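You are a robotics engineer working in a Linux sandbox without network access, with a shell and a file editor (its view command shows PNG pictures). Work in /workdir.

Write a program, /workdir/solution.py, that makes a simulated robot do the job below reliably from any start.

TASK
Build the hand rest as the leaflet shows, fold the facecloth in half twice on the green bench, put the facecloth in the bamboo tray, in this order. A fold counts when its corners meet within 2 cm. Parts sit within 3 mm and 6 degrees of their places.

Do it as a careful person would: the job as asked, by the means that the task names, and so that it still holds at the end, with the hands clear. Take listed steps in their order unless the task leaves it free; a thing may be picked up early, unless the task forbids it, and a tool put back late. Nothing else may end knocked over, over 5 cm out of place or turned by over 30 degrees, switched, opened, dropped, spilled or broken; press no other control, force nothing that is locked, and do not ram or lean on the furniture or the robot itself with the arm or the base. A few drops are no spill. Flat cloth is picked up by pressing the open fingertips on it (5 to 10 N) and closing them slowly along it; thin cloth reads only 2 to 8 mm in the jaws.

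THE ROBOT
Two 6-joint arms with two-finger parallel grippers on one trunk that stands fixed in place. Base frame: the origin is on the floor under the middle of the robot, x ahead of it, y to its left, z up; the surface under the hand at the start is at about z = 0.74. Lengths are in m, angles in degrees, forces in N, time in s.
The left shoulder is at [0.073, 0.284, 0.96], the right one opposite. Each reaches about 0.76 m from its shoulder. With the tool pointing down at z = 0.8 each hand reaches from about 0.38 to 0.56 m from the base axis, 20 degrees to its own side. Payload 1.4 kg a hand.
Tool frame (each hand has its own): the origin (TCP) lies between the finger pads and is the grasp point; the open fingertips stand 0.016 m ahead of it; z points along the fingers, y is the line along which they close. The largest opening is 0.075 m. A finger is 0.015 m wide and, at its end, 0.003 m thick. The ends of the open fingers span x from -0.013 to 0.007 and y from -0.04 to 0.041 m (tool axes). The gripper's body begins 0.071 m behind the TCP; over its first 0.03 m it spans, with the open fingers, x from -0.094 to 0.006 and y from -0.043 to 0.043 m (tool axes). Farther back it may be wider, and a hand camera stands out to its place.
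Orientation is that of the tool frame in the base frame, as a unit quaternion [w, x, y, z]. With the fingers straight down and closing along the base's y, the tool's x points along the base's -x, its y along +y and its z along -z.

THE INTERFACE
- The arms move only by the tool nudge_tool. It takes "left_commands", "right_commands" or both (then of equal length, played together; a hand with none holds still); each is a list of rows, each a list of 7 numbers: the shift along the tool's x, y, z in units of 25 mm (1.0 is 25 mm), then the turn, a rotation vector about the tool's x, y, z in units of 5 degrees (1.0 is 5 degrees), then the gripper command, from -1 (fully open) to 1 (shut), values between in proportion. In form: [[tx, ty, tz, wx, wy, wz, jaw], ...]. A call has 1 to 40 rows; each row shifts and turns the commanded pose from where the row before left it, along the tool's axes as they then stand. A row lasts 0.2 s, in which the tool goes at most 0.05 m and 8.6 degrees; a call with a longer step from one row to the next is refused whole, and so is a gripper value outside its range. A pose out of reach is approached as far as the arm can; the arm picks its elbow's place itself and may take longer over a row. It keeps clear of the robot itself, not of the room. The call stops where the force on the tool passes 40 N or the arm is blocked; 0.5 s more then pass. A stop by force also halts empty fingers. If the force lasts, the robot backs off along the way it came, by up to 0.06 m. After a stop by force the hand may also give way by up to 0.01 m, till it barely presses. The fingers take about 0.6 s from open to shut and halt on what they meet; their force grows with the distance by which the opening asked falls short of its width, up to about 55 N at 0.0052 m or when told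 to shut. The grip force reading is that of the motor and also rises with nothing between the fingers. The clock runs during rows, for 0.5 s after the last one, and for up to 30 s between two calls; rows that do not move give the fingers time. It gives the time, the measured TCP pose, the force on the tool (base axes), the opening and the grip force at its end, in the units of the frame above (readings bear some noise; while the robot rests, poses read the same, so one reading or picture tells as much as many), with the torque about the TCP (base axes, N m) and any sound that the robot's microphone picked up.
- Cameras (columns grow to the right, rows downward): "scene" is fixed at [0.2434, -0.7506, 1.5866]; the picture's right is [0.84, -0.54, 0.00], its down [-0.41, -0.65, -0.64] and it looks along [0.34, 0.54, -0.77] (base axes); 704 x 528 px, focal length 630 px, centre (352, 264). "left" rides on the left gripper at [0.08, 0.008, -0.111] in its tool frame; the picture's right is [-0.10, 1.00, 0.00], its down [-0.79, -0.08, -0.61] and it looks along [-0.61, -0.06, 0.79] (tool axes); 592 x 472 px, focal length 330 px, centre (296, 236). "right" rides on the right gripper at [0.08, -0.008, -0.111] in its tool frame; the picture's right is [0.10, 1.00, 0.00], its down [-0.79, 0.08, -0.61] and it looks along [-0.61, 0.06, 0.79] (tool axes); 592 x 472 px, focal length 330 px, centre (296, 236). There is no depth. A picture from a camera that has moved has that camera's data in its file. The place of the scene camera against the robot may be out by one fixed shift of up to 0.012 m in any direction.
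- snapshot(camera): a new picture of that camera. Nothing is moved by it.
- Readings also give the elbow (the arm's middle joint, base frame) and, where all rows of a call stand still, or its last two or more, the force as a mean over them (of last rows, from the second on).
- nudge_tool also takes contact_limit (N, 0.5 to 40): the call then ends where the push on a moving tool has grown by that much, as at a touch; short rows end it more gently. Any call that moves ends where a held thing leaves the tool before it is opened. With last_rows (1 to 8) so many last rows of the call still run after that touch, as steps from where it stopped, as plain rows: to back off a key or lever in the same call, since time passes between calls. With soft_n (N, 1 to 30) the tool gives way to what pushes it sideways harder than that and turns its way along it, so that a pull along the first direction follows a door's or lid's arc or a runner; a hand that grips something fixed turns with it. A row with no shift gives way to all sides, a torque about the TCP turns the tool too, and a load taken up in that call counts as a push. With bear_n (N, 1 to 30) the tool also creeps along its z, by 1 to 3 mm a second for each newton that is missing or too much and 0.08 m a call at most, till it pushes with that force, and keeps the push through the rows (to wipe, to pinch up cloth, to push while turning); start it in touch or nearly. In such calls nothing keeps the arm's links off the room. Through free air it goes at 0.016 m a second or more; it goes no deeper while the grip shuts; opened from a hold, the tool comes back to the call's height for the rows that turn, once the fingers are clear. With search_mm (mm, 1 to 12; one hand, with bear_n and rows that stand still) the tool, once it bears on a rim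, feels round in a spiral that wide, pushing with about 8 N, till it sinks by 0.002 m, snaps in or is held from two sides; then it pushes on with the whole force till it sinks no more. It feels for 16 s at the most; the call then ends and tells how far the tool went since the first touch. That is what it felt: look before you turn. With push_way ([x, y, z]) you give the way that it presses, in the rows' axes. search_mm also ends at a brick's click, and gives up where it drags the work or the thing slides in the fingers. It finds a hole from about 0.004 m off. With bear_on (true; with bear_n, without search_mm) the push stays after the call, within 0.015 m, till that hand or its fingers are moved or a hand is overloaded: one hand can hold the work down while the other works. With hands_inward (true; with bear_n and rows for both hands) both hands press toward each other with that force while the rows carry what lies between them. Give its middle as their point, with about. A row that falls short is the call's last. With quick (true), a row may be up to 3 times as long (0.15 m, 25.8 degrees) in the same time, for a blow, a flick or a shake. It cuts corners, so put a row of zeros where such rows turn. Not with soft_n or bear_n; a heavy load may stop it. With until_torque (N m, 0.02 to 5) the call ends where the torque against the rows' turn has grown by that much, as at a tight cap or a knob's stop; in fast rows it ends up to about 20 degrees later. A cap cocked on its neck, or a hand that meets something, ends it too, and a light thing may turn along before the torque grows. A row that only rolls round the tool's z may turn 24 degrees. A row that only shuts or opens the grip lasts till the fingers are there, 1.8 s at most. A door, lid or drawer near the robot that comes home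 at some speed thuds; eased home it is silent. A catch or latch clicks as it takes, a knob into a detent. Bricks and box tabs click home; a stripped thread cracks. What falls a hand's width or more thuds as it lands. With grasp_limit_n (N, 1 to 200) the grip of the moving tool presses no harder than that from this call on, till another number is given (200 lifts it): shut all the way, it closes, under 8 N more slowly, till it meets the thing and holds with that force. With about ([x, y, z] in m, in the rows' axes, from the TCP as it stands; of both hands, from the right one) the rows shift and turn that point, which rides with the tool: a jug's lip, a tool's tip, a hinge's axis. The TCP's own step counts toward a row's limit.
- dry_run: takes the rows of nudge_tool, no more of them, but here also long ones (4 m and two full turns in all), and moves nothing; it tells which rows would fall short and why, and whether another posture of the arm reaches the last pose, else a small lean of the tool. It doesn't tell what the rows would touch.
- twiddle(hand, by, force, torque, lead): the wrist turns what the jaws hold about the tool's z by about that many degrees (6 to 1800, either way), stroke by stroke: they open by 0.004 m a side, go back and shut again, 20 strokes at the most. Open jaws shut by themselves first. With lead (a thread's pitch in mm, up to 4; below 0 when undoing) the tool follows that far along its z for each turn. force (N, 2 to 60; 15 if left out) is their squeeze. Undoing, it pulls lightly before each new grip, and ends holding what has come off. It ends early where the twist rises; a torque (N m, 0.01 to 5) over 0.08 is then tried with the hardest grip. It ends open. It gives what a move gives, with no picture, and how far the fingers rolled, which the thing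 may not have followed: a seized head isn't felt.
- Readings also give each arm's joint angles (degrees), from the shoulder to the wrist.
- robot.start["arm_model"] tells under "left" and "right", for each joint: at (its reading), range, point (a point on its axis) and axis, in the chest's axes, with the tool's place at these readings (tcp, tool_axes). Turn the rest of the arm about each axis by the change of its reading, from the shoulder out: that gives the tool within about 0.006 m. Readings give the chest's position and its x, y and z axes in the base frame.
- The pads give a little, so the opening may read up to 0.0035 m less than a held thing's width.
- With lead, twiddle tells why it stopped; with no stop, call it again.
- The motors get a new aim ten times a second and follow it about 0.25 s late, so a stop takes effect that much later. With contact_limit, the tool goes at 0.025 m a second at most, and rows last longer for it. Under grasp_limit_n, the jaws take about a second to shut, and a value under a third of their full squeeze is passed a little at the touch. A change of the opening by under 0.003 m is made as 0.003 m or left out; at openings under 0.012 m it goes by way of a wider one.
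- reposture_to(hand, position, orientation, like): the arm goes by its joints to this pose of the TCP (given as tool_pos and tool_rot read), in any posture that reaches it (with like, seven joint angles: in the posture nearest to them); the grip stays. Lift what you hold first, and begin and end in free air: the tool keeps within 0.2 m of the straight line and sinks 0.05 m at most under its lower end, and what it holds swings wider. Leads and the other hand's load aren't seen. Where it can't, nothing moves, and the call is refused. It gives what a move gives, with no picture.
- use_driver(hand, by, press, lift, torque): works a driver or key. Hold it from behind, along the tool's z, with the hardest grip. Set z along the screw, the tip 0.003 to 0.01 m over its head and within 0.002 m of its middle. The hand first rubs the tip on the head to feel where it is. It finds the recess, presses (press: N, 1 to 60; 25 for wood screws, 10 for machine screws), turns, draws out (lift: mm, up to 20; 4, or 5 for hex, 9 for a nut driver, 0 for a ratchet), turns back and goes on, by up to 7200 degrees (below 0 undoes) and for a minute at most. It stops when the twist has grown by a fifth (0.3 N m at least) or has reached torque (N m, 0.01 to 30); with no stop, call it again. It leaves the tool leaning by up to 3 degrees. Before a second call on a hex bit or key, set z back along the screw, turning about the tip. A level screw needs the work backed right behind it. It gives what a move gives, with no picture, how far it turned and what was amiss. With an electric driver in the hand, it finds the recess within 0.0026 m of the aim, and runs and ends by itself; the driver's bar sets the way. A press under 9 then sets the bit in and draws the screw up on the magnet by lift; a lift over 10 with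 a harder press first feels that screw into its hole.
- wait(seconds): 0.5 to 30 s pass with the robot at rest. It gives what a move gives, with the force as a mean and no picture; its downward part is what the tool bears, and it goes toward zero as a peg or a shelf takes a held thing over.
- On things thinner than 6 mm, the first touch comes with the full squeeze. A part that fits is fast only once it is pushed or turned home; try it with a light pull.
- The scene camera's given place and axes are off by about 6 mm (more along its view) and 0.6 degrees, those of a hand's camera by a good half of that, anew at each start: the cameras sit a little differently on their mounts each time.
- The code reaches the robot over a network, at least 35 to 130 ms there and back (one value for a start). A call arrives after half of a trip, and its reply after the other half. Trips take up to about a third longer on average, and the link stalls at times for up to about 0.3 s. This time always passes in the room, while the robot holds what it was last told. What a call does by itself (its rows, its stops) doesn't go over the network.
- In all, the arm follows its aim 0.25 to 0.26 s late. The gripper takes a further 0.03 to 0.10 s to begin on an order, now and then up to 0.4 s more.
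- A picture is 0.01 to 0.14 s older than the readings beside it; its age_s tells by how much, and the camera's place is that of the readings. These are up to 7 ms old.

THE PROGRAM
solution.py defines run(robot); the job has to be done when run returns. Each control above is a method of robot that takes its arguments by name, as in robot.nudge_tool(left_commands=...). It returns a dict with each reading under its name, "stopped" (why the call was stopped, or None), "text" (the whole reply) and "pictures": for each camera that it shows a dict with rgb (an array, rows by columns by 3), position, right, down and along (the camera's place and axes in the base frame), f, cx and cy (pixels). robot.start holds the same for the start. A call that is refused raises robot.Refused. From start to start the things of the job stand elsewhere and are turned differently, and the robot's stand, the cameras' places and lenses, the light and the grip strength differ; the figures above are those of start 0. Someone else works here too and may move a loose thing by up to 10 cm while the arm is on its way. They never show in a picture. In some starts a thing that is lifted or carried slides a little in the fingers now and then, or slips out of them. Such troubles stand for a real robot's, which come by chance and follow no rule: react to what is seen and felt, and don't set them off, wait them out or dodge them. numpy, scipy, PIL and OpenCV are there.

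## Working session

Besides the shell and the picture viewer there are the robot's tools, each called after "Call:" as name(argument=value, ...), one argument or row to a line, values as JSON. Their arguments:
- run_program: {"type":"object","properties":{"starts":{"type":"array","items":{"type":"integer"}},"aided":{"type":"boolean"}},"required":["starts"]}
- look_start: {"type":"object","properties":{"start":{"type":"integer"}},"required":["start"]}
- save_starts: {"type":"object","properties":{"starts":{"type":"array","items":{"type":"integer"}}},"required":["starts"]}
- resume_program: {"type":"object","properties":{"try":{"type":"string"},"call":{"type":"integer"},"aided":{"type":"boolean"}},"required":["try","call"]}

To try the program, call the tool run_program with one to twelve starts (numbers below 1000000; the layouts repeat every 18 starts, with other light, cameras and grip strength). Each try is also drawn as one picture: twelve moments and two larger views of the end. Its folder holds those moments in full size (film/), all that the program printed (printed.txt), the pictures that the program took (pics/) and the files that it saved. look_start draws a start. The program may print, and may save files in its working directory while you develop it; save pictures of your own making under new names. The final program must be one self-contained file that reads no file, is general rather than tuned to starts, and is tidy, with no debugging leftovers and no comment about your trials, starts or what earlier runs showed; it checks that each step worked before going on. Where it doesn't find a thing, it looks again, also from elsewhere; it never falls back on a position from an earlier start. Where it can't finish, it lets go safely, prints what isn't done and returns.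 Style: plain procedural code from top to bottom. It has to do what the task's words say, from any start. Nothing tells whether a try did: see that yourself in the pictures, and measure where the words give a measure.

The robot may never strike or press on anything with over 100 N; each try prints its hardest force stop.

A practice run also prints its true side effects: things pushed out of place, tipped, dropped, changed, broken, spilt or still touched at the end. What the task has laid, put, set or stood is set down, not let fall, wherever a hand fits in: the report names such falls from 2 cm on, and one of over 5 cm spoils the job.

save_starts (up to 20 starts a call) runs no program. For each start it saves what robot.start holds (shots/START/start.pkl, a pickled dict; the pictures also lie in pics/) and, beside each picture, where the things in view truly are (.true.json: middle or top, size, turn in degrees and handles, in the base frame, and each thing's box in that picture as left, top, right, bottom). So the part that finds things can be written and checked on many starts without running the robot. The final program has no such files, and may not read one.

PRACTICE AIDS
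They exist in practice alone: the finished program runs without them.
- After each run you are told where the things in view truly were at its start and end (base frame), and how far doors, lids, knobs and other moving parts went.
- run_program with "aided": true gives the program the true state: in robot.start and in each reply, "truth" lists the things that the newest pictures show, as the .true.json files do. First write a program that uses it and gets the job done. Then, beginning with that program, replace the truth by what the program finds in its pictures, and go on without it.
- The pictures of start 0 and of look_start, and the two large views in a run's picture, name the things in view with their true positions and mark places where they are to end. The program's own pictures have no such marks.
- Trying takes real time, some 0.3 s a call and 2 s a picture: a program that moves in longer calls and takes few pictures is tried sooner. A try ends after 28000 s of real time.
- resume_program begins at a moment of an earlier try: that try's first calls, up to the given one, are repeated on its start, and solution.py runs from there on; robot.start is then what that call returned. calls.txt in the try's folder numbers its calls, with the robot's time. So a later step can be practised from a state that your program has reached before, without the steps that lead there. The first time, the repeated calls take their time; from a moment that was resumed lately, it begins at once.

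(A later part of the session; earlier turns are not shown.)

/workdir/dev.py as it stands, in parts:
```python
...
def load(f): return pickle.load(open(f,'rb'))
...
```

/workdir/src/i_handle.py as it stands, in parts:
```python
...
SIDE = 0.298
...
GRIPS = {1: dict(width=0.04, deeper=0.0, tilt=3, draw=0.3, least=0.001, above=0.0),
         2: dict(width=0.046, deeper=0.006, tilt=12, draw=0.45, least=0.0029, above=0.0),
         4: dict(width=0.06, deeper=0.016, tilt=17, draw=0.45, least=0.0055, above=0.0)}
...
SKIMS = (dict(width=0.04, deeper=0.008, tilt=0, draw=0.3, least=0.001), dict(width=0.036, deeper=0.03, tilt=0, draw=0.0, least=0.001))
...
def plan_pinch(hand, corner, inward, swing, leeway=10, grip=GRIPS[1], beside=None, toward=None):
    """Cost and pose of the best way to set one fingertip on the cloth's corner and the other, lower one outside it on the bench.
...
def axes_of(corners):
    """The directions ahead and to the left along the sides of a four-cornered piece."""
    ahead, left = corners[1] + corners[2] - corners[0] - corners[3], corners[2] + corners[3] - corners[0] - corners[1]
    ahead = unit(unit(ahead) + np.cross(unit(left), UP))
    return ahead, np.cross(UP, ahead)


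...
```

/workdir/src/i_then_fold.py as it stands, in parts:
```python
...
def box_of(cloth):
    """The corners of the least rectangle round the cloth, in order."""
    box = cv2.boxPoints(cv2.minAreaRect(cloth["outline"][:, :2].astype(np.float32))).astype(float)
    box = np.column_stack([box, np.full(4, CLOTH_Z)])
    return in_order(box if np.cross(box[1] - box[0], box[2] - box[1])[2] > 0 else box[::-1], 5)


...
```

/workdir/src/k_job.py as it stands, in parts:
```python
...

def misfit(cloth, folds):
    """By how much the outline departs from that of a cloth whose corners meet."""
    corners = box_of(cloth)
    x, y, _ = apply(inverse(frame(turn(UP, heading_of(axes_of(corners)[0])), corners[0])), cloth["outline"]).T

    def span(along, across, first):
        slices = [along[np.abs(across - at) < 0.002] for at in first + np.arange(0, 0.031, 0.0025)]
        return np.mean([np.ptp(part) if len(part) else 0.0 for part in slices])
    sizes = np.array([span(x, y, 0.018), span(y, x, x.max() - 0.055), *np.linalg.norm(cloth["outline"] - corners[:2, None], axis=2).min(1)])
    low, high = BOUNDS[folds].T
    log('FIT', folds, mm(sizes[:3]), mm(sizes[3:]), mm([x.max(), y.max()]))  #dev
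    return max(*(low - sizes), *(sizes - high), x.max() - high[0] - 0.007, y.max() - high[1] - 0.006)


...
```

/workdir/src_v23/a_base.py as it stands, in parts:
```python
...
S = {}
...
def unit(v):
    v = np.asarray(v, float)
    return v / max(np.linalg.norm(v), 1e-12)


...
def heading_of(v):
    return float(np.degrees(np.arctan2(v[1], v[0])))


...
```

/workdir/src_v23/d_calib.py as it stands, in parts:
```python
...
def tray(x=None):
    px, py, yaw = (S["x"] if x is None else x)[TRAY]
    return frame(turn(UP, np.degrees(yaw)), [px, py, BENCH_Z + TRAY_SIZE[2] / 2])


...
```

```bash
cd /workdir; cat src/g_build.py
```

```text
# ---------------------------------------------------------------- the hand rest

GRIP_HEIGHT = dict(leg=0.010, bridge=0.0025, cushion=0.0045)
BRIDGE = 2


def locate_tray(hand, guesses, load=None):
    """Look where the tray is thought to be, and round about, till all of it is seen; calibrate the hand on it."""
    spots = list(guesses) + [np.array([x, y * np.sign(S["arm"][hand]["base"][1]), BENCH_Z])
                             for x, y in ((0.42, 0.3), (0.42, 0.05), (0.35, 0.5), (0.55, 0.2))]
    for _ in range(8):
        if not spots:
            break
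        travel(hand, vantage(hand, spots.pop(0), 0.40), load, MAX_OPENING if load is None else None)
        view = look(hand)
        fit = search_tray(view)
        log('locate', hand, fit['share'], fit['count'], fit['T'][:3, 3])  #dev
        if fit["share"] > 0.78 and fit["count"] > (250 if S["built"] else 330):
            moved = offset(tray(), fit["T"])
            if not S["bamboo"] or hand in S["bamboo"] or np.linalg.norm(moved[:2]) > 0.06 or abs(moved[5]) > 0.2:
                loosen(TRAY, np.eye(3), 0.0)
                S["x"][TRAY] = [*fit["T"][:2, 3], np.radians(heading_of(fit["T"][:3, 0]))]
            if see_tray(view, part_boxes(), fit["T"])["good"]:
                if hand not in S["bamboo"]:
                    note_bamboo(view)
                if hand in S["bamboo"]:
                    return view
        if fit["share"] > 0.7 and len(guesses) < 4:
            guesses = [*guesses, fit["T"][:3, 3]]
            spots.insert(0, fit["T"][:3, 3] + 0.03 * way(120 * len(guesses)))
    raise Unfinished("the tray was not found")


def find_tray(start):
    """First finding of the tray, beginning with what the pictures at the start suggest."""
    views = [hand_view(hand, start["pictures"][hand]) for hand in HANDS] + [view_of(start["pictures"]["scene"])]
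    fit = max((search_tray(view) for view in views), key=lambda fit: fit["merit"] + fit["count"] / 3000)
    hand = min(HANDS, key=lambda h: np.linalg.norm(fit["T"][:3, 3] - S["arm"][h]["base"]))
    park(other(hand))
    return locate_tray(hand, [fit["T"][:3, 3]])


def tray_view(hand, more=()):
    """A picture from where the hand is, set right by the tray; None if the tray is not where it was."""
    view = look(hand)
    fit = see_tray(view, part_boxes() + list(more))
    log('  tray', round(fit['share'], 2), fit['count'])  #dev
    return view if fit["good"] or fit["count"] < 60 else None


def overview(hand, swing=0.0, aside=(0, 0, 0), distance=0.36, more=()):
    if hand in S["bamboo"]:
        travel(hand, vantage(hand, tray()[:3, 3] + aside, distance, swing), width=MAX_OPENING)
        view = tray_view(hand, more)
        if view:
            return view
    return locate_tray(hand, [tray()[:3, 3]])


def alike(a, b, within=0.012):
    return a["kind"] == b["kind"] and np.linalg.norm(a["T"][:3, 3] - b["T"][:3, 3]) < within


def on_tray(part):
    return bool((np.abs(part["T"][:2, 3]) < np.array(TRAY_SIZE[:2]) / 2).all())


def believable(part):
    """What looks like a part off the tray counts once it is seen from two sides; nothing counts that near looks have belied twice."""
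    twice = any(alike(part, old, 0.008) and np.linalg.norm(part["eye"] - old["eye"]) > 0.06 for old in S["glimpsed"])
    S["glimpsed"].append(dict(part))
    return (on_tray(part) or twice) and sum(alike(part, gone) for gone in S["mistaken"]) < 2


def note_parts(view):
    """Bring the list of loose parts up to date with a picture."""
    built = [(tray() @ part["T"], SIZE[part["kind"]]) for part in S["built"].values()]
    for kind in SIZE:
        found = list(filter(believable, [dict(kind=kind, T=inverse(tray()) @ T, eye=view["T"][:3, 3]) for T in find_parts(view, kind, built)]))
        missed = [part for part in S["loose"] if part["kind"] == kind and not any(alike(part, new, 0.035) for new in found)]
        left = sum(seat[0] == kind for index, seat in enumerate(SEATS) if index not in S["built"])
        S["loose"] = [part for part in S["loose"] if part["kind"] != kind] + sorted(found + missed, key=on_tray, reverse=True)[:left]
    log('  loose', [(p['kind'][0], mm(p['T'][:3, 3]).tolist(), round(float(p['T'][2, 2]), 1)) for p in S['loose']])  #dev


def loose_parts(hand, kind):
    """The known loose parts of this kind; while parts are missing, look for them from several sides."""
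    looks = [(30, (0, 0, 0)), (-30, (0, 0, 0)), (35, 0.13 * way(-90)), (-35, 0.13 * way(90)), (0, 0.14 * way(180)), (0, 0.12 * way(0))]
    for count, (swing, aside) in enumerate(looks + [(None, None)]):
        parts = [part for part in S["loose"] if part["kind"] == kind]
        if parts and (count >= 2 or len(S["loose"]) + len(S["built"]) == len(SEATS)):
            return parts
        if swing is None:
            raise Unfinished("no loose %s was found" % kind)
        if count == 3:
            S["mistaken"].clear()
        note_parts(overview(hand, swing, aside))


def seat_pose(index):
    """Where a part is to sit; a cushion's place goes by the bridge as it was last seen."""
    kind, middle, _ = SEATS[index]
    if kind == "cushion" and BRIDGE in S["built"]:
        return tray() @ S["built"][BRIDGE]["T"] @ frame(np.eye(3), np.subtract(middle, SEATS[BRIDGE][1]))
    return tray() @ frame(np.eye(3), middle)


def likes(kind, T):
    """The poses that look the same as T and leave the part's y axis level."""
    if kind != "leg":
        return [T @ frame(turn(UP, yaw), 0) for yaw in (0, 180)]
    axis = T[:3, 2] * np.sign(T[2, 2] or 1)
    if axis[2] > 0.9:
        return [frame(np.column_stack([np.cross(y, axis), y, axis]), T[:3, 3])
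                for y in (unit(np.cross(axis, way(yaw))) for yaw in range(0, 360, 15))]
    return [frame(np.column_stack([np.cross(y, z), y, z]), T[:3, 3])
            for z in (axis, -axis) for y in (unit(np.cross(UP, axis)), unit(np.cross(axis, UP)))]


def grip_on(kind, pitch):
    """The tool's pose in the frame of a part that it holds."""
    T = down_pose([0, 0, GRIP_HEIGHT[kind] + 0.012 * (abs(pitch) > 45)], 0, pitch)
    return shifted(T, 0.002 * T[:3, 0] - (0.008 - 0.002 * (kind == "leg")) * T[:3, 2])


def jaws_for(kind):
    return min(SIZE[kind][1] + 0.022, MAX_OPENING)


def awkwardness(hand, T, width, boxes):
    """Cost of working at a pose: little reach or room left, a leaning tool, little of the tray in view."""
    lean = np.degrees(np.arccos(np.clip(-T[2, 2], -1, 1)))
    if lean > 66:
        return 1e4
    reach = min(slack(hand, T, width), slack(hand, shifted(T, 0.05 * UP), width) + 2)
    if reach < -18:
        return 1e3 - reach
    room = clearance(apply(T, gripper_points(width)), boxes)
    c = apply(inverse(T @ S["mount"][hand]) @ tray(), TRAY_EDGES["p"][::6])
    u, v = (c[:, :2] / np.maximum(c[:, 2:], 0.01)).T
    seen = ((np.abs(u) < 0.88) & (v > -0.7) & (v < 0.4 * np.abs(u) - 0.1)).mean()
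    return 15 * max(0, 9 - reach) + 3e4 * max(0, 0.002 - room) + lean / 2 + 0.05 * abs(joints(hand, T)[0][5]) + 40 * max(0, 0.4 - seen)


def plan_grip(hand, part, index):
    """The grip that best suits both taking the part and seating it: cost, the tool in the part's frame, the part."""
    kind, boxes, plans = part["kind"], obstacles(part), []
    T = tray() @ part["T"]
    for pitch in range(-25, 36, 5) if abs(T[2, 2]) > 0.9 else [-65, -60, -55, -50, 50, 55, 60, 65]:
        grip = grip_on(kind, pitch)
        put = min(awkwardness(hand, G @ grip, SIZE[kind][1] + 0.012, boxes) for G in likes(kind, seat_pose(index)))
        plans += [(put + awkwardness(hand, P @ grip, jaws_for(kind), boxes), inverse(T) @ P @ grip, part) for P in likes(kind, T)]
    return min(plans, key=lambda plan: plan[0])


def follow_part(hand, part):
    """Look at a loose part from near by; False if it is no longer there."""
    view = tray_view(hand)
    if not view:
        return False
    doubt = spread(0.003, 0.003, 0.002, 2, 2, 3) if part.get("perched") else spread(0.004, 0.004, 0.0005, 0.3, 0.3, 3)
    fit = fit_part(view, part["kind"], tray() @ part["T"], doubt, part_boxes(part))
    log('  part', round(fit['share'], 2), fit['count'], round(fit['colour'], 2), mm(offset(tray() @ part['T'], fit['T'])), off_truth(part['kind'], fit['T']))  #dev
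    if fit["good"]:
        part["T"] = inverse(tray()) @ fit["T"]
    else:
        S["mistaken"].append(part)
    return fit["good"]


def forget(part):
    S["loose"] = [known for known in S["loose"] if known is not part]


def holding(hand, kind):
    return SIZE[kind][1] - 0.009 < opening(hand) < SIZE[kind][1] + 0.004


def take_part(hand, part, grip):
    """Pick a part up; gives its pose in the tool's frame, or None if it was gone or is not held."""
    kind = part["kind"]
    goal = lambda height=0.0: shifted(tray() @ part["T"] @ grip, height * UP)
    travel(hand, goal(0.05), width=jaws_for(kind))
    there = follow_part(hand, part)
    if there:
        correct(hand, goal(0.03))
        there = not correct(hand, goal())["stopped"]
        settle(hand, goal(), 0.002)
        there = there and follow_part(hand, part)
    forget(part)
    if there:
        settle(hand, goal(), 0.003)
        held = inverse(here(hand)) @ tray() @ part["T"]
        squared = Rotation.from_rotvec(np.cross(held[:3, :3] @ grip[:3, 1], [0, 1, 0])).as_matrix()
        set_jaws(hand, 0.0, 4)
        show('closed', hand)  #dev
        if holding(hand, kind):
            return frame(squared @ held[:3, :3], held[:3, 3] * [1, 0, 1])
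        set_jaws(hand, jaws_for(kind), 3)
    go(hand, shifted(here(hand), 0.06 * UP), speed=0.1)
    return None


def in_hand(view, kind, held):
    """How the part lies in the fingers, and whether it has slid from where it was held."""
    tool, T = view["tool"], view["tool"] @ held
    edges = edges_of(kind, min(1.0, (opening(view["hand"]) + 0.0013) / SIZE[kind][1]))
    near = fit_edges(view, edges, T, in_axes(held[:3, :3], spread(0.001, 0.001, 0.001, 0.5, 0.7, 0.5)), scales=SCALES[2:])
    far = best_fit(view, edges, T, in_axes(held[:3, :3], spread(0.007, 0.001, 0.007, 0.5, 8, 0.5)), (), 8, 0.95, (-0.5, 0.5, -1, 1))
    worth = [fit["share"] + colour_match(view, kind, fit["T"], []) for fit in (near, far)]
    slid = near["share"] < 0.65 and far["share"] > 0.7 and (worth[1] > worth[0] + 0.25 or far["share"] > max(0.93, near["share"] + 0.4))
    log('  hand', [(round(f['share'], 2), f['count'], round(w, 2), mm(np.kron(np.eye(2), held[:3, :3]) @ offset(T, f['T']))[[0, 2, 4]].tolist()) for f, w in zip((near, far), worth)], 'SLID' * int(slid), off_truth(kind, (far if slid else near)['T']))  #dev
    return inverse(tool) @ (far if slid else near)["T"], slid


def see_bridge(view, blockers):
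    """Bring the seated bridge's pose up to date, for it has some play on its legs."""
    bridge, seat = S["built"][BRIDGE], seat_pose(BRIDGE)
    fit = best_fit(view, edges_of("bridge"), tray() @ bridge["T"], spread(0.001, 0.001, 0.0005, 0.2, 0.2, 0.4), blockers + part_boxes(bridge))
    log('  bridge', round(fit['share'], 2), fit['count'], mm(offset(seat, fit['T'])), off_truth('bridge', fit['T']))  #dev
    if fit["share"] > 0.6 and fit["count"] > 30 and np.linalg.norm(offset(seat, fit["T"])[:3]) < 0.005:
        bridge["T"] = inverse(tray()) @ fit["T"]


def seat_part(hand, index, held):
    """Carry the part to its place and sink it in; True if it was felt to go home, None if it left the fingers on the way."""
    kind, _, depth = SEATS[index]
    if held[2, 2] > 0:
        held = held @ frame(turn([1, 0, 0], 180), 0)
    spin = inverse(seat_pose(index)) @ min(likes(kind, seat_pose(index)), key=lambda G: awkwardness(
        hand, G @ inverse(held), SIZE[kind][1] + 0.012, obstacles()))
    taken = held
    goal = lambda gap: shifted(seat_pose(index) @ spin @ inverse(held), (depth + gap) * UP)
    travel(hand, goal(0.016), apply(held, SURFACE[kind][::3]), speed=0.13)
    for attempt in range(4):
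        for gap in (0.011, 0.007, 0.004):
            if not holding(hand, kind):
                return None
            view = tray_view(hand, [(here(hand) @ held, SIZE[kind])])
            if not view:
                view = locate_tray(hand, [tray()[:3, 3]], apply(held, SURFACE[kind][::3]))
                travel(hand, goal(0.016), apply(held, SURFACE[kind][::3]), speed=0.13)
                continue
            held, slid = in_hand(view, kind, taken)
            taken = held if slid else taken
            if kind == "cushion":
                see_bridge(view, [(view["tool"] @ held, SIZE[kind])])
            correct(hand, goal(gap))
        for _ in range(4):
            if np.linalg.norm((here(hand) @ held)[:2, 3] - seat_pose(index)[:2, 3]) > 0.0007:
                correct(hand, goal(0.003))
        log('  over', mm(offset(seat_pose(index) @ spin, here(hand) @ held)))  #dev
        if np.linalg.norm((here(hand) @ held)[:2, 3] - seat_pose(index)[:2, 3]) > 0.004 and attempt < 3:
            continue
        if attempt % 2 == 0:
            move(hand, shifted(S["aim"][hand], -(depth + 0.022) * UP), speed=0.03)
        else:
            play({hand: [S["aim"][hand]] * 5}, bear_n=12, search_mm=4, push_way=list(map(float, -pose(hand)[2, :3])))
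        high = (here(hand) @ held)[2, 3] - seat_pose(index)[2, 3]
        show('pressed', hand); log('  high', round(high * 1000, 1), mm(offset(seat_pose(index) @ spin, here(hand) @ held)))  #dev
        ease_off(hand)
        show('eased', hand)  #dev
        if high < max(0.25 * depth, 0.002) or attempt == 3:
            return bool(high < max(0.25 * depth, 0.002))
        rise(hand, depth + 0.012 - high)


def misfit(view, index):
    """By how much the part's outline lies off its place in the picture (None if little of it is seen), and its pose."""
    kind, seat = SEATS[index][0], seat_pose(index)
    others = [(shifted(B, -0.0015 * UP), size) for B, size in part_boxes() if np.linalg.norm(B[:3, 3] - seat[:3, 3]) > 0.01]
    others += [(tray() @ frame(np.eye(3), TRAY_BOXES[0][0]), TRAY_BOXES[0][1])]
    fit = fit_part(view, kind, seat, spread(0.003, 0.003, 0.003, 2.5, 2.5, 2), others)
    X, u, across, _ = seen_edges(view, edges_of(kind), fit["T"], others)
    if len(X) < 30:
        return None, fit["T"]
    shift = ((u - project(view, apply(seat @ inverse(fit["T"]), X))) * across).sum(1)
    off = np.percentile(np.abs(shift) * np.linalg.norm(X - view["T"][:3, 3], axis=1) / view["f"], 90)
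    log('  sits', index, round(fit['share'], 2), fit['count'], round(fit['colour'], 2), mm(offset(seat, fit['T'])), 'off', round(off * 1000, 1), in_tray(kind))  #dev
    return off if fit["share"] > 0.6 and (fit["colour"] > 0.2 or fit["share"] > 0.8) else np.inf, fit["T"]


def inspect(hand, indices):
    """Look at these parts from the side of the rest; one that two pictures show out of place counts as loose again."""
    seat = seat_pose(BRIDGE)
    swing = wrap(heading_of(seat[:3, 1]) - heading_of(seat[:3, 3] - S["arm"][hand]["base"]), 180)
    swing = float(np.clip(swing, -45, 45))
    doubted = {index: [] for index in indices}
    for turned in (swing, 0.4 * swing - 25 * np.sign(swing or 1), 0.7 * swing):
        view = overview(hand, turned, 0.8 * (seat[:3, 3] - tray()[:3, 3]), 0.28)
        if max(S["built"]) > BRIDGE:
            see_bridge(view, [])
        for index in list(doubted):
            off, T = misfit(view, index)
            if off is not None:
                doubted[index].append((off, T))
                if off < (0.0036 if S["built"][index]["home"] else 0.0017):
                    del doubted[index]
        if all(len(sightings) >= 2 for sightings in doubted.values()):
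            break
    for index, sightings in doubted.items():
        if sightings:
            off, T = min(sightings, key=lambda sighting: sighting[0])
            part = S["built"].pop(index)
            if np.isfinite(off):
                S["loose"].append(dict(part, T=inverse(tray()) @ T, perched=True))
    return view


def build_hand_rest(hand):
    for _ in range(14):
        missing = [index for index in range(len(SEATS)) if index not in S["built"]]
        if not missing:
            return
        index, kind = missing[0], SEATS[missing[0]][0]
        parts = loose_parts(hand, kind)
        parts = [part for part in parts if part.get("perched")] or parts
        cost, grip, part = min((plan_grip(hand, part, index) for part in parts), key=lambda plan: plan[0])
        log('=====', index, kind, hand, round(cost), mm(part['T'][:3, 3]), 'lean', np.degrees(np.arccos(min(1, -grip[2, 2]))).round())  #dev
        if cost > 1000:
            forget(part)
            continue
        held = take_part(hand, part, grip)
        if held is not None:
            home = seat_part(hand, index, held)
            set_jaws(hand, SIZE[kind][1] + 0.014, 3)
            rise(hand, 0.05)
            if home is not None:
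                S["built"][index] = dict(kind=kind, T=inverse(tray()) @ seat_pose(index), home=home)
                loosen(TRAY, np.diag([0.001, 0.001, 0.007]) ** 2)
                inspect(hand, [k for k in S["built"] if SEATS[k][0] == kind])
        if index not in S["built"] and not any(part.get("perched") for part in S["loose"]):
            note_parts(overview(hand))
    raise Unfinished("the hand rest is not complete")
```

```bash
cd /workdir; cat exp/m8.py; cat exp/m6.py; cat exp/m9.py; ls runs | tail -15; nproc; df -h /workdir | tail -1
```

```text
# one line per step of the cloth work
import re,glob,sys
for d in sorted(sum([glob.glob(f'/workdir/runs/{r}_start*') for r in sys.argv[1].split(',')],[])):
    if len(sys.argv)>2 and d.split('start')[-1] not in sys.argv[2].split(','): continue
    out=[]; act=''
    for l in open(d+'/log.txt'):
        m=re.match(r'\[ *([\d.]+)\] +(\S+) ?(.*)',l)
        if not m: continue
        t,k,rest=float(m[1]),m[2],m[3]
        if k=='pull': act='p'
        elif k=='turn': act='H'
        elif k=='strip': act='F1'
        elif k=='drag': act='F2'
        elif k=='PEEL': w=rest.split(); act+='%s%s(%s%.1f'%('T' if w[0]=='left' and w[1]=='2' else 'K',w[2],'' if w[3]=='True' else '!',1000*float(w[4]))
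        elif k in('hanging','turned'): act+='>%.1f)'%(1000*float(rest))
        elif k=='cut': act+='*'
        elif k=='FAILED': out.append('FAILED '+rest[:40])
        elif k=='TRUTH' and rest.split()[0] in('state','folded','undone','stowed','end'):
            o=rest.split()[2]; s=sorted(eval(re.search(r'sides (\[.*?\])',rest)[1]))
            if act or not out: out.append('%s%s%s'%(act+':' if act else '','%d'%(100*float(o)) if o!='None' else '?','[%d,%d]'%((s[0],s[1]) if act.startswith('F1') else (s[2],s[3])) if act[:1]=='F' else '')+('@%d'%t if act[:1] in'FKT' else ''))
            act=''
    print(d.split('start')[-1],' '.join(out))
exec(open('/workdir/dev.py').read())
import re
for d in sorted(sum([glob.glob(f'/workdir/runs/{r}_start*') for r in sys.argv[1].split(',')],[])):
    fs=sorted(glob.glob(d+'/snap_*scene*')); tags=[f.split('scene_')[1][:-4] for f in fs]
    if 'over' not in tags: continue
    k=tags.index('over'); j=max(i for i in range(k) if tags[i]=='pinched'); e=k+tags[k:].index('folded')
    R=[load(f) for f in (fs[j],fs[j+1],fs[k],fs[e])]
    H=np.array(things(R[1],'facecloth')[0]['own_corners'])*1000; near=np.argsort(H[:,0]); o=[*sorted(near[:2],key=lambda i:H[i,2]),*sorted(near[2:],key=lambda i:H[i,2])]
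    E=np.array(things(R[3],'facecloth')[0]['own_corners'])[o]*1000; M=turn(UP,heading_of(E[2]-E[0])); out=[]
    for h,i in (('left',3),('right',1)):
        s=h[0]+' '+' '.join('%.1f'%(1000*r['now'][h+'_opening']) for r in R[:3])
        for r in R[:2]:
            S.update(r['S']); S['now']=r['now']; T=here(h); c=np.array(things(r,'facecloth')[0]['own_corners'])[o[i]]
            s+=' (%3d%4d%4d)'%tuple(1000*(apply(inverse(T),c)-[0,0,TIP]))
        out.append(s+' end%4d%4d%4d'%tuple((E[i]-E[i-1])@M))
    print(d[-11:].replace('_start','/')[-6:].ljust(6),' | '.join(out))
# scene crops: m9.py run start t0 t1 [tags]
exec(open('/workdir/dev.py').read())
ims=[];labels=[]
for spec in sys.argv[2:]:
    s,t0,t1,*tags=spec.split(':')
    for f in sorted(glob.glob(f'/workdir/runs/{sys.argv[1]}_start{s}/snap_*scene*')):
        r=load(f)
        if float(t0)<=r['now']['t']<=float(t1) and (not tags or r['tag'] in tags):
            v=view_of(r['pic']); c=project(v,np.array([[0.45,0.12,0.8]]))[0]; x,y=np.clip(c[:2]-[150,130],0,[704-300,528-260]).astype(int)
            ims.append(v['rgb'][y:y+260,x:x+300]); labels.append('%s %s %d'%(s,r['tag'],r['now']['t']))
sheet(ims,'/workdir/pics/a.png',5,1,labels)
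037_start84
037_start85
037_start86
038_start101
038_start103
038_start105
038_start106
038_start90
038_start91
038_start92
038_start93
038_start94
038_start96
038_start97
038_start99
2
/dev/vda        252G   37G   45G  46% /
```

```bash
cd /workdir; python3 exp/m8.py 037,038 | cut -c1-260; python3 exp/m6.py 036,037,038
```

```text
72 48@39 p:59 p:70 p:71 H:81 H:100 F1:52[17,21]@352 F2:28[23,28]@435
74 51@27 p:62 p:65 p:66 p:66 H:79 H:99 F1*:51[14,38]@343 F2:33[49,51]@413
75 45@26 p:57 p:60 p:60 H:75 H:100 F1:52[19,19]@311 F2:27[19,26]@393
77 49@35 p:61 p:61 p:66 H:86 H:100 F1:53[14,23]@330 F2:28[20,25]@413
78 48@32 p:62 p:79 H:87 H:100 F1:52[12,23]@303 F2:30[34,53]@372
79 50@29 p:64 H:76 H:75 p:72 p:75 p:76 H:90 H:97 H:100 F1:53[36,40]@539 F2:28[36,37]@637
80 47@27 p:63 p:70 H:71 H*:99 F1:53[11,27]@286 F2:28[29,30]@358
81 47@36 p:54 p:62 p:77 H:100 F1:52[15,18]@256 F2:28[21,26]@324
82 48@27 p:59 p:71 p:68 p:71 H:74 H:100 F1:53[21,23]@377 F2:30[30,34]@446
84 48@27 p:63 p:71 p:78 H:81 H:100 F1:53[19,21]@314 F2:28[18,20]@377
85 48@26 p:57 p:65 p:70 H:74 H:100 F1:52[7,10]@299 F2:28[21,23]@364
86 48@33 p:60 H:96 H:100 F1:53[25,30]@259 F2:28[30,34]@327
101 48@26 p:55 p**:64 p:66 H:79 H:100 H:100 F1:53[21,24]@496 F2:28[21,23]@567 K1(!75.1:28@579 K0(!75.1:28@591 K1(!75.1:28@603 p:31 p:32 p*:31 p:31 p**:30 p*:31 p:30 p*:31 pK0(4.1>3.8)*:38 p:41 p:43 H:56 H:99 H:100 F1*:55[21,37]@1206 FAILED the folds did not co
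103 48@38 p:60 p:70 H:64 p:66 p:74 H:70 H:64 p:70 pK0(4.3>4.1):36 p:40 p:41 p:41 p:42 p:42 p:43 p:43 H:62 H:86 H:100 F1:52[8,14]@859 FAILED the folds did not come out right
105 46@35 p:73 H:56 p:59 p:62 p:60 p:62 H:72 H:99 H:100 H:100 H:96 H:100 F1*:46[57,57]@740 FAILED the folds did not come out right
106 48@35 p:69 H:67 H:83 H:99 H:100 H:98 F1*:47[40,43]@503 T0(4.2>4.2):61@539 FAILED Traceback (most recent call last):
90 48@39 p:70 p:72 H:78 H:92 F1:46[31,33]@316 T1(3.8>3.8):65@366 H:100 F1:52[17,20]@510 F2:27[24,25]@596 K0(2.9>2.8):46@649 FAILED the folds did not come out right
91 43@36 p:56 p:66 H*:48 p:51 p:56 H*:63 H*:63 p**K1(!39.8:63 p:75 p:75 H:97 H*:100 F1:53[19,29]@767 FAILED the folds did not come out right
92 51@27 p:63 p:64 p:65 p:65 H:73 H:100 F1*:53[7,10]@342 T1(3.7>3.7):69@389 H:73 p:73 p:73 p:73 p:73 p:70 H:86 H:100 F1:56[37,57]@816 FAILED the folds did not come out right
93 45@37 p:67 p:74 H:64 H:98 H:100 F1:48[16,21]@363 T0(3.5>3.5):65@396 H:89 H:100 F1:53[15,32]@615 F2:30[28,31]@680 K1(2.5>2.5):55@748 FAILED the folds did not come out right
94 48@34 p:64 p:70 p:71 H:75 H:100 F1:53[14,15]@353 T0(2.4>2.4):68@391 H:74 p:73 p:72 p:72 p:72 p:73 p:73 p:74 pK1(3.6>3.3):44 H:56 H:100 F1:52[16,18]@903 F2:28[32,34]@969 FAILED the folds did not come out right
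96 48@42 p:56 p:65 p:87 p:87 H:100 F1:52[15,17]@294 F2:28[23,28]@359 K0(!75.0:28@381 K1(!75.0:28@403 K0(!75.0:28@425 p:28 p:28 p:27 p:28 p:28 p:28 p:28 p:28 pK1(5.6>3.4):35 p:36 p:39 H:46 H:40 p:42 H:90 H:100 F1:53[16,19]@1112 FAILED the folds did not come out
97 50@30 p:60 p:59 p:65 H:73 H:92 H:100 F1:52[16,16]@383 F2:28[26,37]@455 K0(2.5>2.5):48@514 p:50 H:43 H:79 H:100 F1:53[20,24]@828 FAILED the folds did not come out right
99 47@45 p:55 H:99 F1:53[15,19]@212 F2:28[18,19]@279 K1(!39.9:28@374 K0(3.8>3.5):49@428 T1(2.4>2.4):68@465 H:100 F1:53[11,35]@615 T0(2.4>2.4):62@654 FAILED the folds did not come out right
036/54 l 2.1 2.1 2.1 (-31   6  -4) (-27   5  -1) end  10  50   3 | r 3.6 3.3 3.3 (  4 -10   4) ( 12   5  27) end  13   7  22
036/56 l 2.3 2.3 2.3 (-23   5  -6) (-17  -2 -12) end  10   1   7 | r 2.3 2.3 2.3 ( 22   2 -10) ( 24   1  -9) end  13 -11   3
036/57 l 2.4 2.4 2.4 (-22  -1  -7) (-26   0  -8) end  12   3   8 | r 3.4 3.1 3.1 ( 13  -5  -7) (  7   0 -10) end  12 -13   3
036/58 l 5.0 2.3 2.3 (-19  18  -6) (-17   7 -22) end  12   2   6 | r 5.9 2.3 2.3 ( 16   2  -9) ( 25   5  -7) end  12  -2   6
036/59 l 2.4 2.4 2.4 (-24  18  -8) (-13   4 -16) end   6  -3   7 | r 2.7 2.5 2.5 ( 15  10   0) ( 26   3   2) end  17 -26  11
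036/60 l 2.6 2.3 2.3 ( -8 -19  -4) (-17 -13  -2) end   8   3   4 | r 2.9 2.6 2.6 ( 24   4   3) ( 14  -3   3) end  16  -4  12
036/62 l 2.5 2.5 2.5 (-18   5  -7) (-15   0 -13) end  15  19  -3 | r 2.7 2.7 2.7 ( 18   3   1) ( 20   3   0) end  18 -16  15
036/66 l 4.1 3.9 4.1 (-11  13  -5) ( -5  -5  -7) end   2  26  37 | r 3.6 3.4 3.2 ( 18   7 -13) ( 25   0 -11) end   8  39  18
036/68 l 2.6 2.6 2.6 (-17 -13   0) (-21   1   1) end  13   7  14 | r 2.5 2.5 2.5 ( 17  -8 -15) (  9   1 -16) end  20 -17   4
036/70 l 5.7 2.3 2.3 (-19  11  -4) (-12   0 -14) end  10   2   6 | r 3.4 3.4 3.4 ( 22   7   0) ( 26   4   3) end   9  -4  14
037/72 l 2.2 2.2 2.2 (-11   1  -7) (-13  -3 -13) end  15   5   4 | r 2.6 2.2 2.2 ( 25 -12  -8) ( 16  -7 -10) end  19  -6   1
037/74 l 4.6 4.3 4.6 (-19   6  -3) (-16  -2  -6) end   2 -38   3 | r 2.5 1.9 1.9 ( 25   3 -16) ( 34  -5  -2) end  12  -2   5
037/75 l 2.4 2.4 2.4 (-21   0  -9) (-22  -2  -9) end  17   6   5 | r 2.4 2.2 2.2 ( 23   2 -15) ( 28  -3 -12) end  17  -7   5
037/77 l 2.4 2.4 2.4 (-17  23  -9) ( -6   3 -20) end  12   4   5 | r 2.4 2.4 2.4 ( 18   5 -20) ( 26   0 -19) end  20  -9   2
037/78 l 2.5 2.4 2.4 (-17 -13  -4) (-22 -13  -1) end   9   1   7 | r 3.5 3.2 3.2 ( 25  -1  -3) ( 16  -3  -2) end  11 -16  12
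037/79 l 3.2 3.2 3.2 (-16  -4  -6) (-17 -13  -1) end  23  27   0 | r 4.1 3.8 3.8 ( 21   0  -2) ( 15  -4  -5) end  30 -21  14
037/80 l 5.0 2.3 2.3 (-15   5  -5) (-14  -5  -9) end   8  -1   7 | r 2.6 2.6 2.6 ( 24   1  -1) ( 20  -1   0) end  14 -17  14
037/81 l 2.6 2.6 2.6 (-13 -11  -3) (-14  -3   0) end   9   2  11 | r 2.4 2.4 2.4 ( 24  -7 -14) ( 15  -4 -17) end  11 -12   5
037/82 l 5.9 2.4 2.4 (-18  10  -5) (-18   0 -13) end  18   9   4 | r 7.3 2.4 2.4 ( 19  -2 -13) ( 21   0 -12) end  20  -9   5
037/84 l 2.4 2.4 2.4 (-19  13  -6) ( -8  -5 -12) end  18   3   4 | r 2.4 2.4 2.4 ( 25  13 -16) ( 35   0 -12) end  17 -13   1
037/85 l 2.9 2.9 2.9 (-13   0  -5) (-14   0 -14) end   4   1   5 | r 3.2 3.2 3.2 ( 24 -19 -10) ( 20  -9 -12) end   7  -3   4
037/86 l 3.7 3.5 3.5 (-12  -9  -1) (-17   0   0) end   7 -28   8 | r 2.9 2.9 2.9 ( 18  -9  -5) ( 12   0  -5) end  15 -17  10
38/101 l 2.3 2.3 2.3 (-23  15 -16) (-14   8 -26) end  17  14   8 | r 3.2 2.9 2.9 ( 15   4 -11) ( 29   4  -9) end  18  -6   5
38/103 l 3.5 3.5 3.5 (-17  -2  -7) (-25   7 -12) end   8   4  10 | r 2.6 2.6 2.6 ( 15 -18  -8) (  9   0  -9) end   4  -3   5
38/105 l 3.8 3.8 3.8 (-10 -11  -2) (-16  -8  -3) end  18  53   7 | r 2.7 2.7 2.7 ( 25  -1  -7) ( 14  -5 -10) end  13  54  12
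38/106 l 4.5 4.5 4.6 (-13  12  -2) ( -6  -3  -5) end  13  31  25 | r 2.6 2.6 2.6 ( 14   7 -20) ( 18  -3 -20) end  12  32  20
038/90 l 3.7 3.7 3.6 (-16   3  -6) (-19  -1  -8) end   3  31   8 | r 4.2 3.8 3.8 ( 14 -21  11) (  8  -4  22) end  10   4  29
038/91 l 2.8 2.5 2.5 (-14   6  -2) ( -5  -6  -4) end   5  20  20 | r 5.6 2.5 2.5 ( 32  16  -7) ( 39   0  -7) end  17   0   6
038/92 l 3.0 2.7 2.7 (-17   6 -12) (-13  -1 -15) end   4   1   6 | r 2.5 2.5 2.5 ( 22   6 -15) ( 25   1 -13) end   7  -3   5
038/93 l 2.7 2.7 2.7 (-16  -4  -2) (-11  -1  -2) end  -2  -3  21 | r 2.5 2.5 2.5 ( 31   0 -12) ( 31   0 -14) end  11  -8   7
038/94 l 2.4 2.4 2.4 (-17  14  -9) (-14   3 -17) end  13   3   5 | r 5.4 2.4 2.4 ( 24  -6 -13) ( 26  -3 -13) end  13  -2   6
038/96 l 2.6 2.4 2.4 ( -6 -15  -1) (-12 -11   1) end   4   8  11 | r 2.4 2.4 2.4 ( 16   0 -11) (  6  -4 -11) end  14  -4   6
038/97 l 2.5 2.5 2.5 (-16  -3 -14) (-15 -13 -13) end  11   0  12 | r 2.5 2.5 2.5 ( 37   1  -9) ( 28  -4 -10) end  10  -9   7
038/99 l 2.4 2.4 2.4 (-21 -10  -6) (-25  -2  -6) end  14   6  10 | r 3.2 3.2 3.2 ( 24  -4 -11) ( 19  -4  -8) end  15   0   3
```

```bash
cd /workdir; cat exp/mock.py; cat exp/m7.py; cat dev.py
```

```text
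# kinematic stand-in for the robot: finds Python errors and poses out of reach
exec(open('/workdir/dev.py').read())
import builtins
def log(*a): print(*a)
def cshow(*a): pass
def snap(*a): pass
def log_cut(r): pass
class Mock:
    Refused=RuntimeError
    def __init__(s,r): s.r=r; s.now=dict(r['now']); s.T={h:S['aim'][h] for h in HANDS}; s.t=0; s.least=99
    def reply(s):
        for h in HANDS:
            T=s.T[h]; q=Rotation.from_matrix(T[:3,:3]).as_quat(); s.now[h+'_tool_pos']=T[:3,3]; s.now[h+'_tool_rot']=[q[3],*q[:3]]
            s.now[h+'_contact_force']=[0,0,8.0*(tips(true_pose(h,T))[2]<0.765)]
        return dict(s.now,stopped=None,text='')
    def nudge_tool(s,**kw):
        for h in HANDS:
            for row_ in kw.get(h+'_commands') or []:
                assert np.linalg.norm(row_[:3])<=2 and np.linalg.norm(row_[3:6])<=1.72,row_
                s.T[h]=s.T[h]@nudge(np.array(row_[:6])*([0.025]*3+[np.radians(5)]*3)); s.now[h+'_opening']=max((1-row_[6])/2*0.075,0.0035)
                s.least=min(s.least,slack(h,true_pose(h,s.T[h]),0.04))
        s.t+=0.2*max(len(kw.get(h+'_commands') or []) for h in HANDS)+0.5
        return s.reply()
def stage(f):
    r,v=recall(f); S['robot']=Mock(r); take(S['robot'].reply()); S.setdefault('skims',0)
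    globals()['look']=lambda hand: v
    return r,v
exec(open('/workdir/exp/mock.py').read())
for s in (72,75,78,81,85):
    fs=sorted(glob.glob(f'/workdir/runs/037_start{s}/snap_*')); ks=[k for k,f in enumerate(fs) if 'scene_folded' in f]
    for k,n in zip(ks[-2:],(1,2)):
        stage(fs[k-1]); c=load(fs[k])['S']['cloth']; S['cloth']=c
        m=misfit(c,n); B=box_of(c)
        p=turn_back(c,B[0]) if n==1 else shake_out('right',c,B[1],4)
        print('==',s,n,round(1000*m,1),'least slack %.1f'%S['robot'].least,'t %.0f'%S['robot'].t,tips(here('left' if n==1 else 'right')).round(2))
import glob, pickle, json, sys, os
src=''.join(open(f).read() for f in sorted(glob.glob('/workdir/src/[a-y]_*.py')))
exec(compile(src,'lib','exec'))
np.set_printoptions(precision=4, suppress=True, linewidth=200)
def load(f): return pickle.load(open(f,'rb'))
def start(s): return load(f'/workdir/shots/{s}/start.pkl')
class _R: pass
_r=_R(); _r.start=start(0); begin(_r); start_filter(_r.start)
def sheet(ims, path, cols=3, scale=1.0, labels=None):
    h=max(i.shape[0] for i in ims); w=max(i.shape[1] for i in ims)
    rows=(len(ims)+cols-1)//cols
    M=np.zeros((rows*h,cols*w,3),np.uint8)
    for k,i in enumerate(ims):
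        if i.ndim==2: i=np.dstack([i]*3)
        M[(k//cols)*h:(k//cols)*h+i.shape[0],(k%cols)*w:(k%cols)*w+i.shape[1]]=i
        if labels: cv2.putText(M,str(labels[k]),((k%cols)*w+4,(k//cols)*h+int(14/scale)),cv2.FONT_HERSHEY_SIMPLEX,0.45/scale,(255,255,0),max(1,int(1/scale)))
    if scale!=1: M=cv2.resize(M,None,fx=scale,fy=scale,interpolation=cv2.INTER_AREA if scale<1 else cv2.INTER_CUBIC)
    cv2.imwrite(path,M[...,::-1])
def tframe(t): return frame(turn(UP,t['yaw']), t['centre'])
def things(r,name): return [t for t in r['truth'] if t['name']==name and 'centre' in t]
def rview(r):
    S['now']=r['now']
    return view_of(r['pic']) if r['cam']=='scene' else hand_view(r['cam'],r['pic'])
def restart(s):
    st=start(s) if isinstance(s,int) else s
    _r.start=st; begin(_r); start_filter(st)
def draw(v, items, k=2, rows=None, mask=False):
    im=cv2.resize(v['rgb'],None,fx=k,fy=k,interpolation=cv2.INTER_CUBIC)
    if mask:
        cs,_=cv2.findContours(cv2.resize(v['free'],None,fx=k,fy=k,interpolation=cv2.INTER_NEAREST),cv2.RETR_LIST,cv2.CHAIN_APPROX_NONE); cv2.drawContours(im,cs,-1,(255,0,255),1)
    for it in items:
        X,u,a,b=seen_edges(v,it[0],it[1],it[2] if len(it)>2 else [])
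        for q in u: cv2.circle(im,tuple(np.round(((q+0.5)*k-0.5)*16).astype(int)),int(16*max(1,k/2)),it[3] if len(it)>3 else (0,60,255),-1,cv2.LINE_AA,4)
    return im[:int(rows*k)] if rows else im
NAME={'brass leg':'leg','walnut bridge':'bridge','wrist cushion':'cushion'}
def calls(d):
    out=[]
    with open(d+'/calls.pkl','rb') as f:
        try:
            while True: out.append(pickle.load(f))
        except EOFError: return out
def recall(f):
    """restore the program's state at a snapshot and give the view"""
    r=load(f); S['fingers seen']=dict(left=True,right=True); S.update(r['S']); S['truth']=r['truth']
    if isinstance(S.get('built'),list): S['built']=dict(enumerate(S['built']))
    return r,rview(r)
def log(*a): pass
def mm(x): return (np.array(x)*[1000,1000,1000,57.3,57.3,57.3][:len(x)]).round(1)
def in_tray(k): return []
def off_truth(*a): return ''
def show(*a): pass
S.update(loose=[],glimpsed=[],mistaken=[],built={},bamboo={})
```

```bash
cd /workdir; cp -r src src_v24; sed -i 's/misfit(cloth/outline_error(cloth/g' src/k_job.py; grep -n "misfit" src/*.py exp/m*.py | cut -c1-120
cat > exp/n1.py <<'E'
exec(open('/workdir/dev.py').read())
for d in sorted(sum([glob.glob(f'/workdir/runs/{r}_start*') for r in sys.argv[1].split(',')],[])):
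    for f in sorted(glob.glob(d+'/snap_*scene_folded*')):
        r=load(f); c=r['S']['cloth']
        if c['area']>0.38*SIDE**2: continue
        S.update(r['S']); S['now']=r['now']
        B=box_of(c); a,l=axes_of(B); inw=unit(l-a); out=[]
        g=dict(SKIMS[0],above=0.02)
        for sh in ([0,0,0],[-0.04,0,0],[-0.04,-0.03,0]):
            out.append([int(min(999,plan_pinch(h,B[1]+sh,inw,sw,lw,gr)[0])) for h,sw,lw,gr in (('right',0,30,GRIPS[4]),('right',0,40,g),('left',0,40,g))])
        print(d[-11:],B[1][:2].round(2),round(heading_of(a)),out,'tray',tray()[:2,3].round(2))
E
python3 exp/n1.py 037,038
```

```text
src/g_build.py:270:def misfit(view, index):
src/g_build.py:296:            off, T = misfit(view, index)
exp/m7.py:6:        m=misfit(c,n); B=box_of(c)
037_start72 [ 0.62 -0.03] 4 [[45, 35, 316], [31, 26, 67], [27, 25, 192]] tray [ 0.46 -0.4 ]
037_start74 [ 0.58 -0.01] -8 [[30, 30, 48], [21, 21, 38], [20, 20, 43]] tray [ 0.49 -0.26]
037_start75 [ 0.59 -0.04] 2 [[80, 37, 67], [30, 20, 51], [21, 16, 62]] tray [ 0.46 -0.25]
037_start77 [0.56 0.18] 11 [[287, 629, 3], [47, 277, 1], [41, 41, 2]] tray [ 0.43 -0.25]
037_start78 [0.57 0.09] 5 [[50, 40, 10], [31, 35, 3], [31, 30, 2]] tray [ 0.42 -0.43]
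037_start79 [0.54 0.04] -12 [[27, 30, 19], [17, 25, 4], [17, 20, 4]] tray [ 0.39 -0.24]
037_start80 [0.57 0.08] 2 [[41, 40, 18], [31, 34, 3], [26, 30, 3]] tray [ 0.4  -0.18]
037_start81 [0.6  0.01] 20 [[159, 47, 68], [40, 30, 50], [40, 27, 56]] tray [ 0.42 -0.3 ]
037_start82 [0.62 0.03] 5 [[46, 41, 56], [40, 35, 36], [88, 44, 56]] tray [ 0.44 -0.22]
037_start84 [0.54 0.  ] 5 [[26, 21, 19], [16, 15, 4], [15, 10, 14]] tray [ 0.55 -0.28]
037_start85 [ 0.58 -0.03] 0 [[63, 40, 60], [35, 20, 30], [40, 16, 56]] tray [ 0.33 -0.43]
037_start86 [ 0.64 -0.03] 10 [[92, 42, 574], [69, 35, 339], [91, 30, 531]] tray [ 0.49 -0.21]
38_start101 [0.53 0.18] -2 [[47, 408, 3], [37, 40, 1], [32, 35, 1]] tray [ 0.33 -0.26]
038_start90 [ 0.57 -0.04] 4 [[26, 25, 67], [21, 16, 51], [17, 15, 51]] tray [ 0.45 -0.4 ]
038_start93 [0.55 0.01] 9 [[31, 25, 29], [21, 20, 9], [21, 15, 24]] tray [ 0.46 -0.25]
038_start94 [0.54 0.15] -4 [[42, 220, 4], [35, 40, 1], [32, 35, 1]] tray [ 0.36 -0.23]
038_start96 [0.6  0.09] 17 [[188, 107, 29], [55, 40, 9], [55, 35, 19]] tray [ 0.42 -0.43]
038_start97 [0.61 0.01] 0 [[79, 36, 56], [37, 30, 43], [36, 25, 51]] tray [ 0.4  -0.24]
038_start99 [ 0.58 -0.02] 4 [[35, 30, 56], [21, 20, 29], [21, 16, 51]] tray [ 0.41 -0.31]
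```

```bash
cd /workdir; for s in 94 92; do echo == $s; awk '{t=substr($0,2,6)+0; if (t>385 && t<720) print}' runs/038_start$s/log.txt | grep -E "shape|pull |target|TRUTH state|pair" | cut -c1-170 | awk '!/pair/ || (prev ~ /shape/) {print} {prev=$0}' | head -34; done; rm -f pics/a.png; python3 exp/m9.py 038 94:385:720:state,undone 92:385:720:state,undone
```

```text
== 94
[ 391.0] TRUTH state open 0.68 top 0.772 [[465, 170, 749], [321, 422, 772], [273, 179, 745], [565, 125, 750]] sides [291, 249, 297, 110] 
[ 391.0] shape [262. 296. 138. 328.] [232. 282.] area 245
[ 391.0] pair 1 20 yaw -17
[ 391.0] target [0.44 0.17] cost 30 of 30
[ 457.9] TRUTH state open 0.74 top 0.766 [[399, 164, 743], [620, 251, 743], [557, 21, 743], [265, 82, 743]] sides [238, 238, 298, 157] 
[ 457.9] shape [158. 289. 252. 309.] [278. 228.] area 252
[ 457.9] pair 332 31 yaw -9
[ 457.9] target [0.44 0.17] cost 30 of 30
[ 457.9] pull [-35, -25, -7, 41, -3, 284, -105, -77] [0.33 0.22] [0.33 0.33]
[ 478.8] TRUTH state open 0.73 top 0.764 [[368, 224, 743], [612, 240, 743], [478, 47, 743], [227, 207, 743]] sides [245, 235, 298, 142] 
[ 478.8] shape [159. 296. 253. 303.] [271. 237.] area 251
[ 478.8] pair 438 74 yaw -28
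[ 478.8] target [0.45 0.2 ] cost 36 of 30
[ 478.8] pull [-29, -18, -24, 5, -11, 301, -51, 39] [0.34 0.32] [0.37 0.37]
[ 501.5] TRUTH state open 0.72 top 0.764 [[367, 252, 743], [612, 235, 743], [447, 60, 743], [229, 262, 743]] sides [246, 241, 297, 138] 
[ 501.5] shape [164. 294. 261. 291.] [269. 237.] area 250
[ 501.5] pair 127 650 yaw -38
[ 501.5] target [0.46 0.21] cost 40 of 30
[ 501.5] pull [-22, -7, -30, -5, -14, 316, -36, 126] [0.36 0.36] [0.39 0.39]
[ 522.6] TRUTH state open 0.72 top 0.765 [[371, 272, 743], [613, 229, 743], [428, 71, 743], [238, 300, 743]] sides [246, 243, 298, 136] 
[ 522.6] shape [167. 295. 248. 289.] [268. 234.] area 249
[ 522.6] pair 90 1092 yaw -47
[ 522.6] target [0.46 0.22] cost 51 of 30
[ 522.6] pull [-22, -4, -31, -9, -14, 335, -36, 220] [0.38 0.38] [0.4 0.4]
[ 551.8] TRUTH state open 0.72 top 0.765 [[372, 289, 743], [613, 224, 743], [415, 83, 743], [244, 326, 743]] sides [250, 243, 297, 133] 
[ 551.8] shape [167. 294. 261. 287.] [269. 236.] area 250
[ 551.8] pair 84 1303 yaw -51
[ 551.8] target [0.47 0.22] cost 64 of 30
[ 551.8] pull [-12, 11, -35, -16, -17, 300, -32, 314] [0.43 0.1 ] [0.49 0.03]
[ 579.7] TRUTH state open 0.73 top 0.764 [[376, 235, 743], [631, 212, 743], [489, 27, 743], [257, 208, 743]] sides [256, 233, 294, 122] 
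[ 579.7] shape [173. 292. 257. 288.] [264. 242.] area 251
[ 579.7] pair 101 32 yaw -33
[ 579.7] target [0.46 0.19] cost 37 of 30
[ 579.7] pull [-48, -36, -17, 20, -4, 312, -54, 57] [0.38 0.32] [0.39 0.37]
== 92
[ 389.4] TRUTH state open 0.69 top 0.772 [[462, 126, 750], [337, 365, 750], [273, 156, 743], [550, 62, 752]] sides [270, 219, 293, 109] 
[ 389.4] shape [258. 293. 141. 314.] [231. 274.] area 247
[ 389.4] pair 1 15 yaw -25
[ 389.4] target [0.46 0.07] cost 32 of 32
[ 459.7] TRUTH state open 0.73 top 0.767 [[382, 58, 743], [655, 162, 747], [590, -69, 745], [299, -9, 743]] sides [292, 240, 297, 107] 
[ 459.7] shape [174. 294. 253. 306.] [281. 234.] area 251
[ 459.7] pair 153 26 yaw -10
[ 459.7] target [0.46 0.07] cost 32 of 32
[ 459.7] pull [-52, -47, 9, 8, 4, 146, -108, -94] [0.37 0.14] [0.33 0.21]
[ 489.7] TRUTH state open 0.73 top 0.766 [[370, 114, 743], [656, 155, 746], [549, -53, 745], [280, 67, 743]] sides [289, 234, 295, 102] 
[ 489.7] shape [170. 290. 253. 308.] [276. 237.] area 251
[ 489.7] pair 227 25 yaw -21
[ 489.7] target [0.47 0.1 ] cost 39 of 32
[ 489.7] pull [-51, -41, -5, -1, 1, 184, -73, -51] [0.37 0.2 ] [0.36 0.26]
[ 519.9] TRUTH state open 0.73 top 0.764 [[375, 155, 743], [661, 149, 745], [521, -41, 745], [277, 127, 743]] sides [286, 236, 296, 102] 
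[ 519.9] shape [168. 297. 256. 301.] [276. 237.] area 251
[ 519.9] pair 231 25 yaw -30
[ 519.9] target [0.49 0.13] cost 53 of 32
[ 519.9] pull [-27, -17, -10, -4, -2, 238, -71, -31] [0.39 0.24] [0.41 0.3 ]
[ 549.1] TRUTH state open 0.73 top 0.763 [[391, 207, 743], [668, 134, 745], [487, -19, 745], [291, 202, 743]] sides [286, 237, 295, 100] 
[ 549.1] shape [174. 294. 260. 296.] [274. 239.] area 252
[ 549.1] pair 27 37 yaw -44
[ 549.1] target [0.5  0.16] cost 67 of 32
[ 549.1] pull [-27, -14, -12, -4, 1, 255, -75, 71] [0.44 0.29] [0.47 0.35]
[ 579.2] TRUTH state open 0.73 top 0.763 [[422, 267, 743], [668, 114, 745], [451, 21, 745], [326, 287, 743]] sides [290, 236, 294, 98] 
[ 579.2] shape [172. 294. 256. 303.] [272. 243.] area 252
[ 579.2] pair 11 1117 yaw -61
[ 579.2] target [0.51 0.17] cost 82 of 32
[ 579.2] pull [-33, -12, -25, -14, 4, 240, -30, 299] [0.36 0.28] [0.32 0.16]
[ 609.5] TRUTH state open 0.7 top 0.765 [[403, 236, 743], [669, 119, 744], [476, -5, 745], [305, 192, 743]] sides [291, 229, 261, 107] 
[ 609.5] shape [186. 257. 257. 302.] [270. 231.] area 247
[ 609.5] pair 26 32 yaw -47
[ 609.5] target [0.46 0.07] cost 32 of 32
[ 668.0] TRUTH state open 0.86 top 0.773 [[561, 96, 748], [342, 253, 743], [340, -37, 743], [633, -29, 752]] sides [270, 290, 293, 144] Traceback (most recent call last):
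  File "/workdir/exp/m9.py", line 11, in <module>
    sheet(ims,'/workdir/pics/a.png',5,1,labels)
    ~~~~~^^^^^^^^^^^^^^^^^^^^^^^^^^^^^^^^^^^^^^
  File "<string>", line 10, in sheet
ValueError: max() iterable argument is empty
```

View /workdir/pics/a.png

```text
The path /workdir/pics/a.png does not exist. Please provide a valid path.
```

```bash
cd /workdir; ls runs/038_start94 | head -30 | tr '\n' ' '; rm -f pics/a.png; python3 exp/m9.py 038 94:385:720 92:385:620 2>&1 | tail -1; ls pics/a.png
```

```text
calls.pkl calls.txt film film.png log.txt pics printed.txt snap_001_right_locate_tray.pkl snap_002_left_meet_tray.pkl snap_003_scene_survey.pkl snap_004_left_survey.pkl snap_005_left_survey.pkl snap_006_scene_state.pkl snap_007_left_survey.pkl snap_008_scene_state.pkl snap_009_left_survey.pkl snap_010_left_survey.pkl snap_011_scene_state.pkl snap_012_left_survey.pkl snap_013_left_survey.pkl snap_014_scene_state.pkl snap_015_left_hover.pkl snap_016_right_hover.pkl snap_017_scene_opened.pkl snap_018_right_hover.pkl snap_019_scene_opened.pkl snap_020_left_survey.pkl snap_021_left_survey.pkl snap_022_scene_state.pkl snap_023_left_hover.pkl pics/a.png
```

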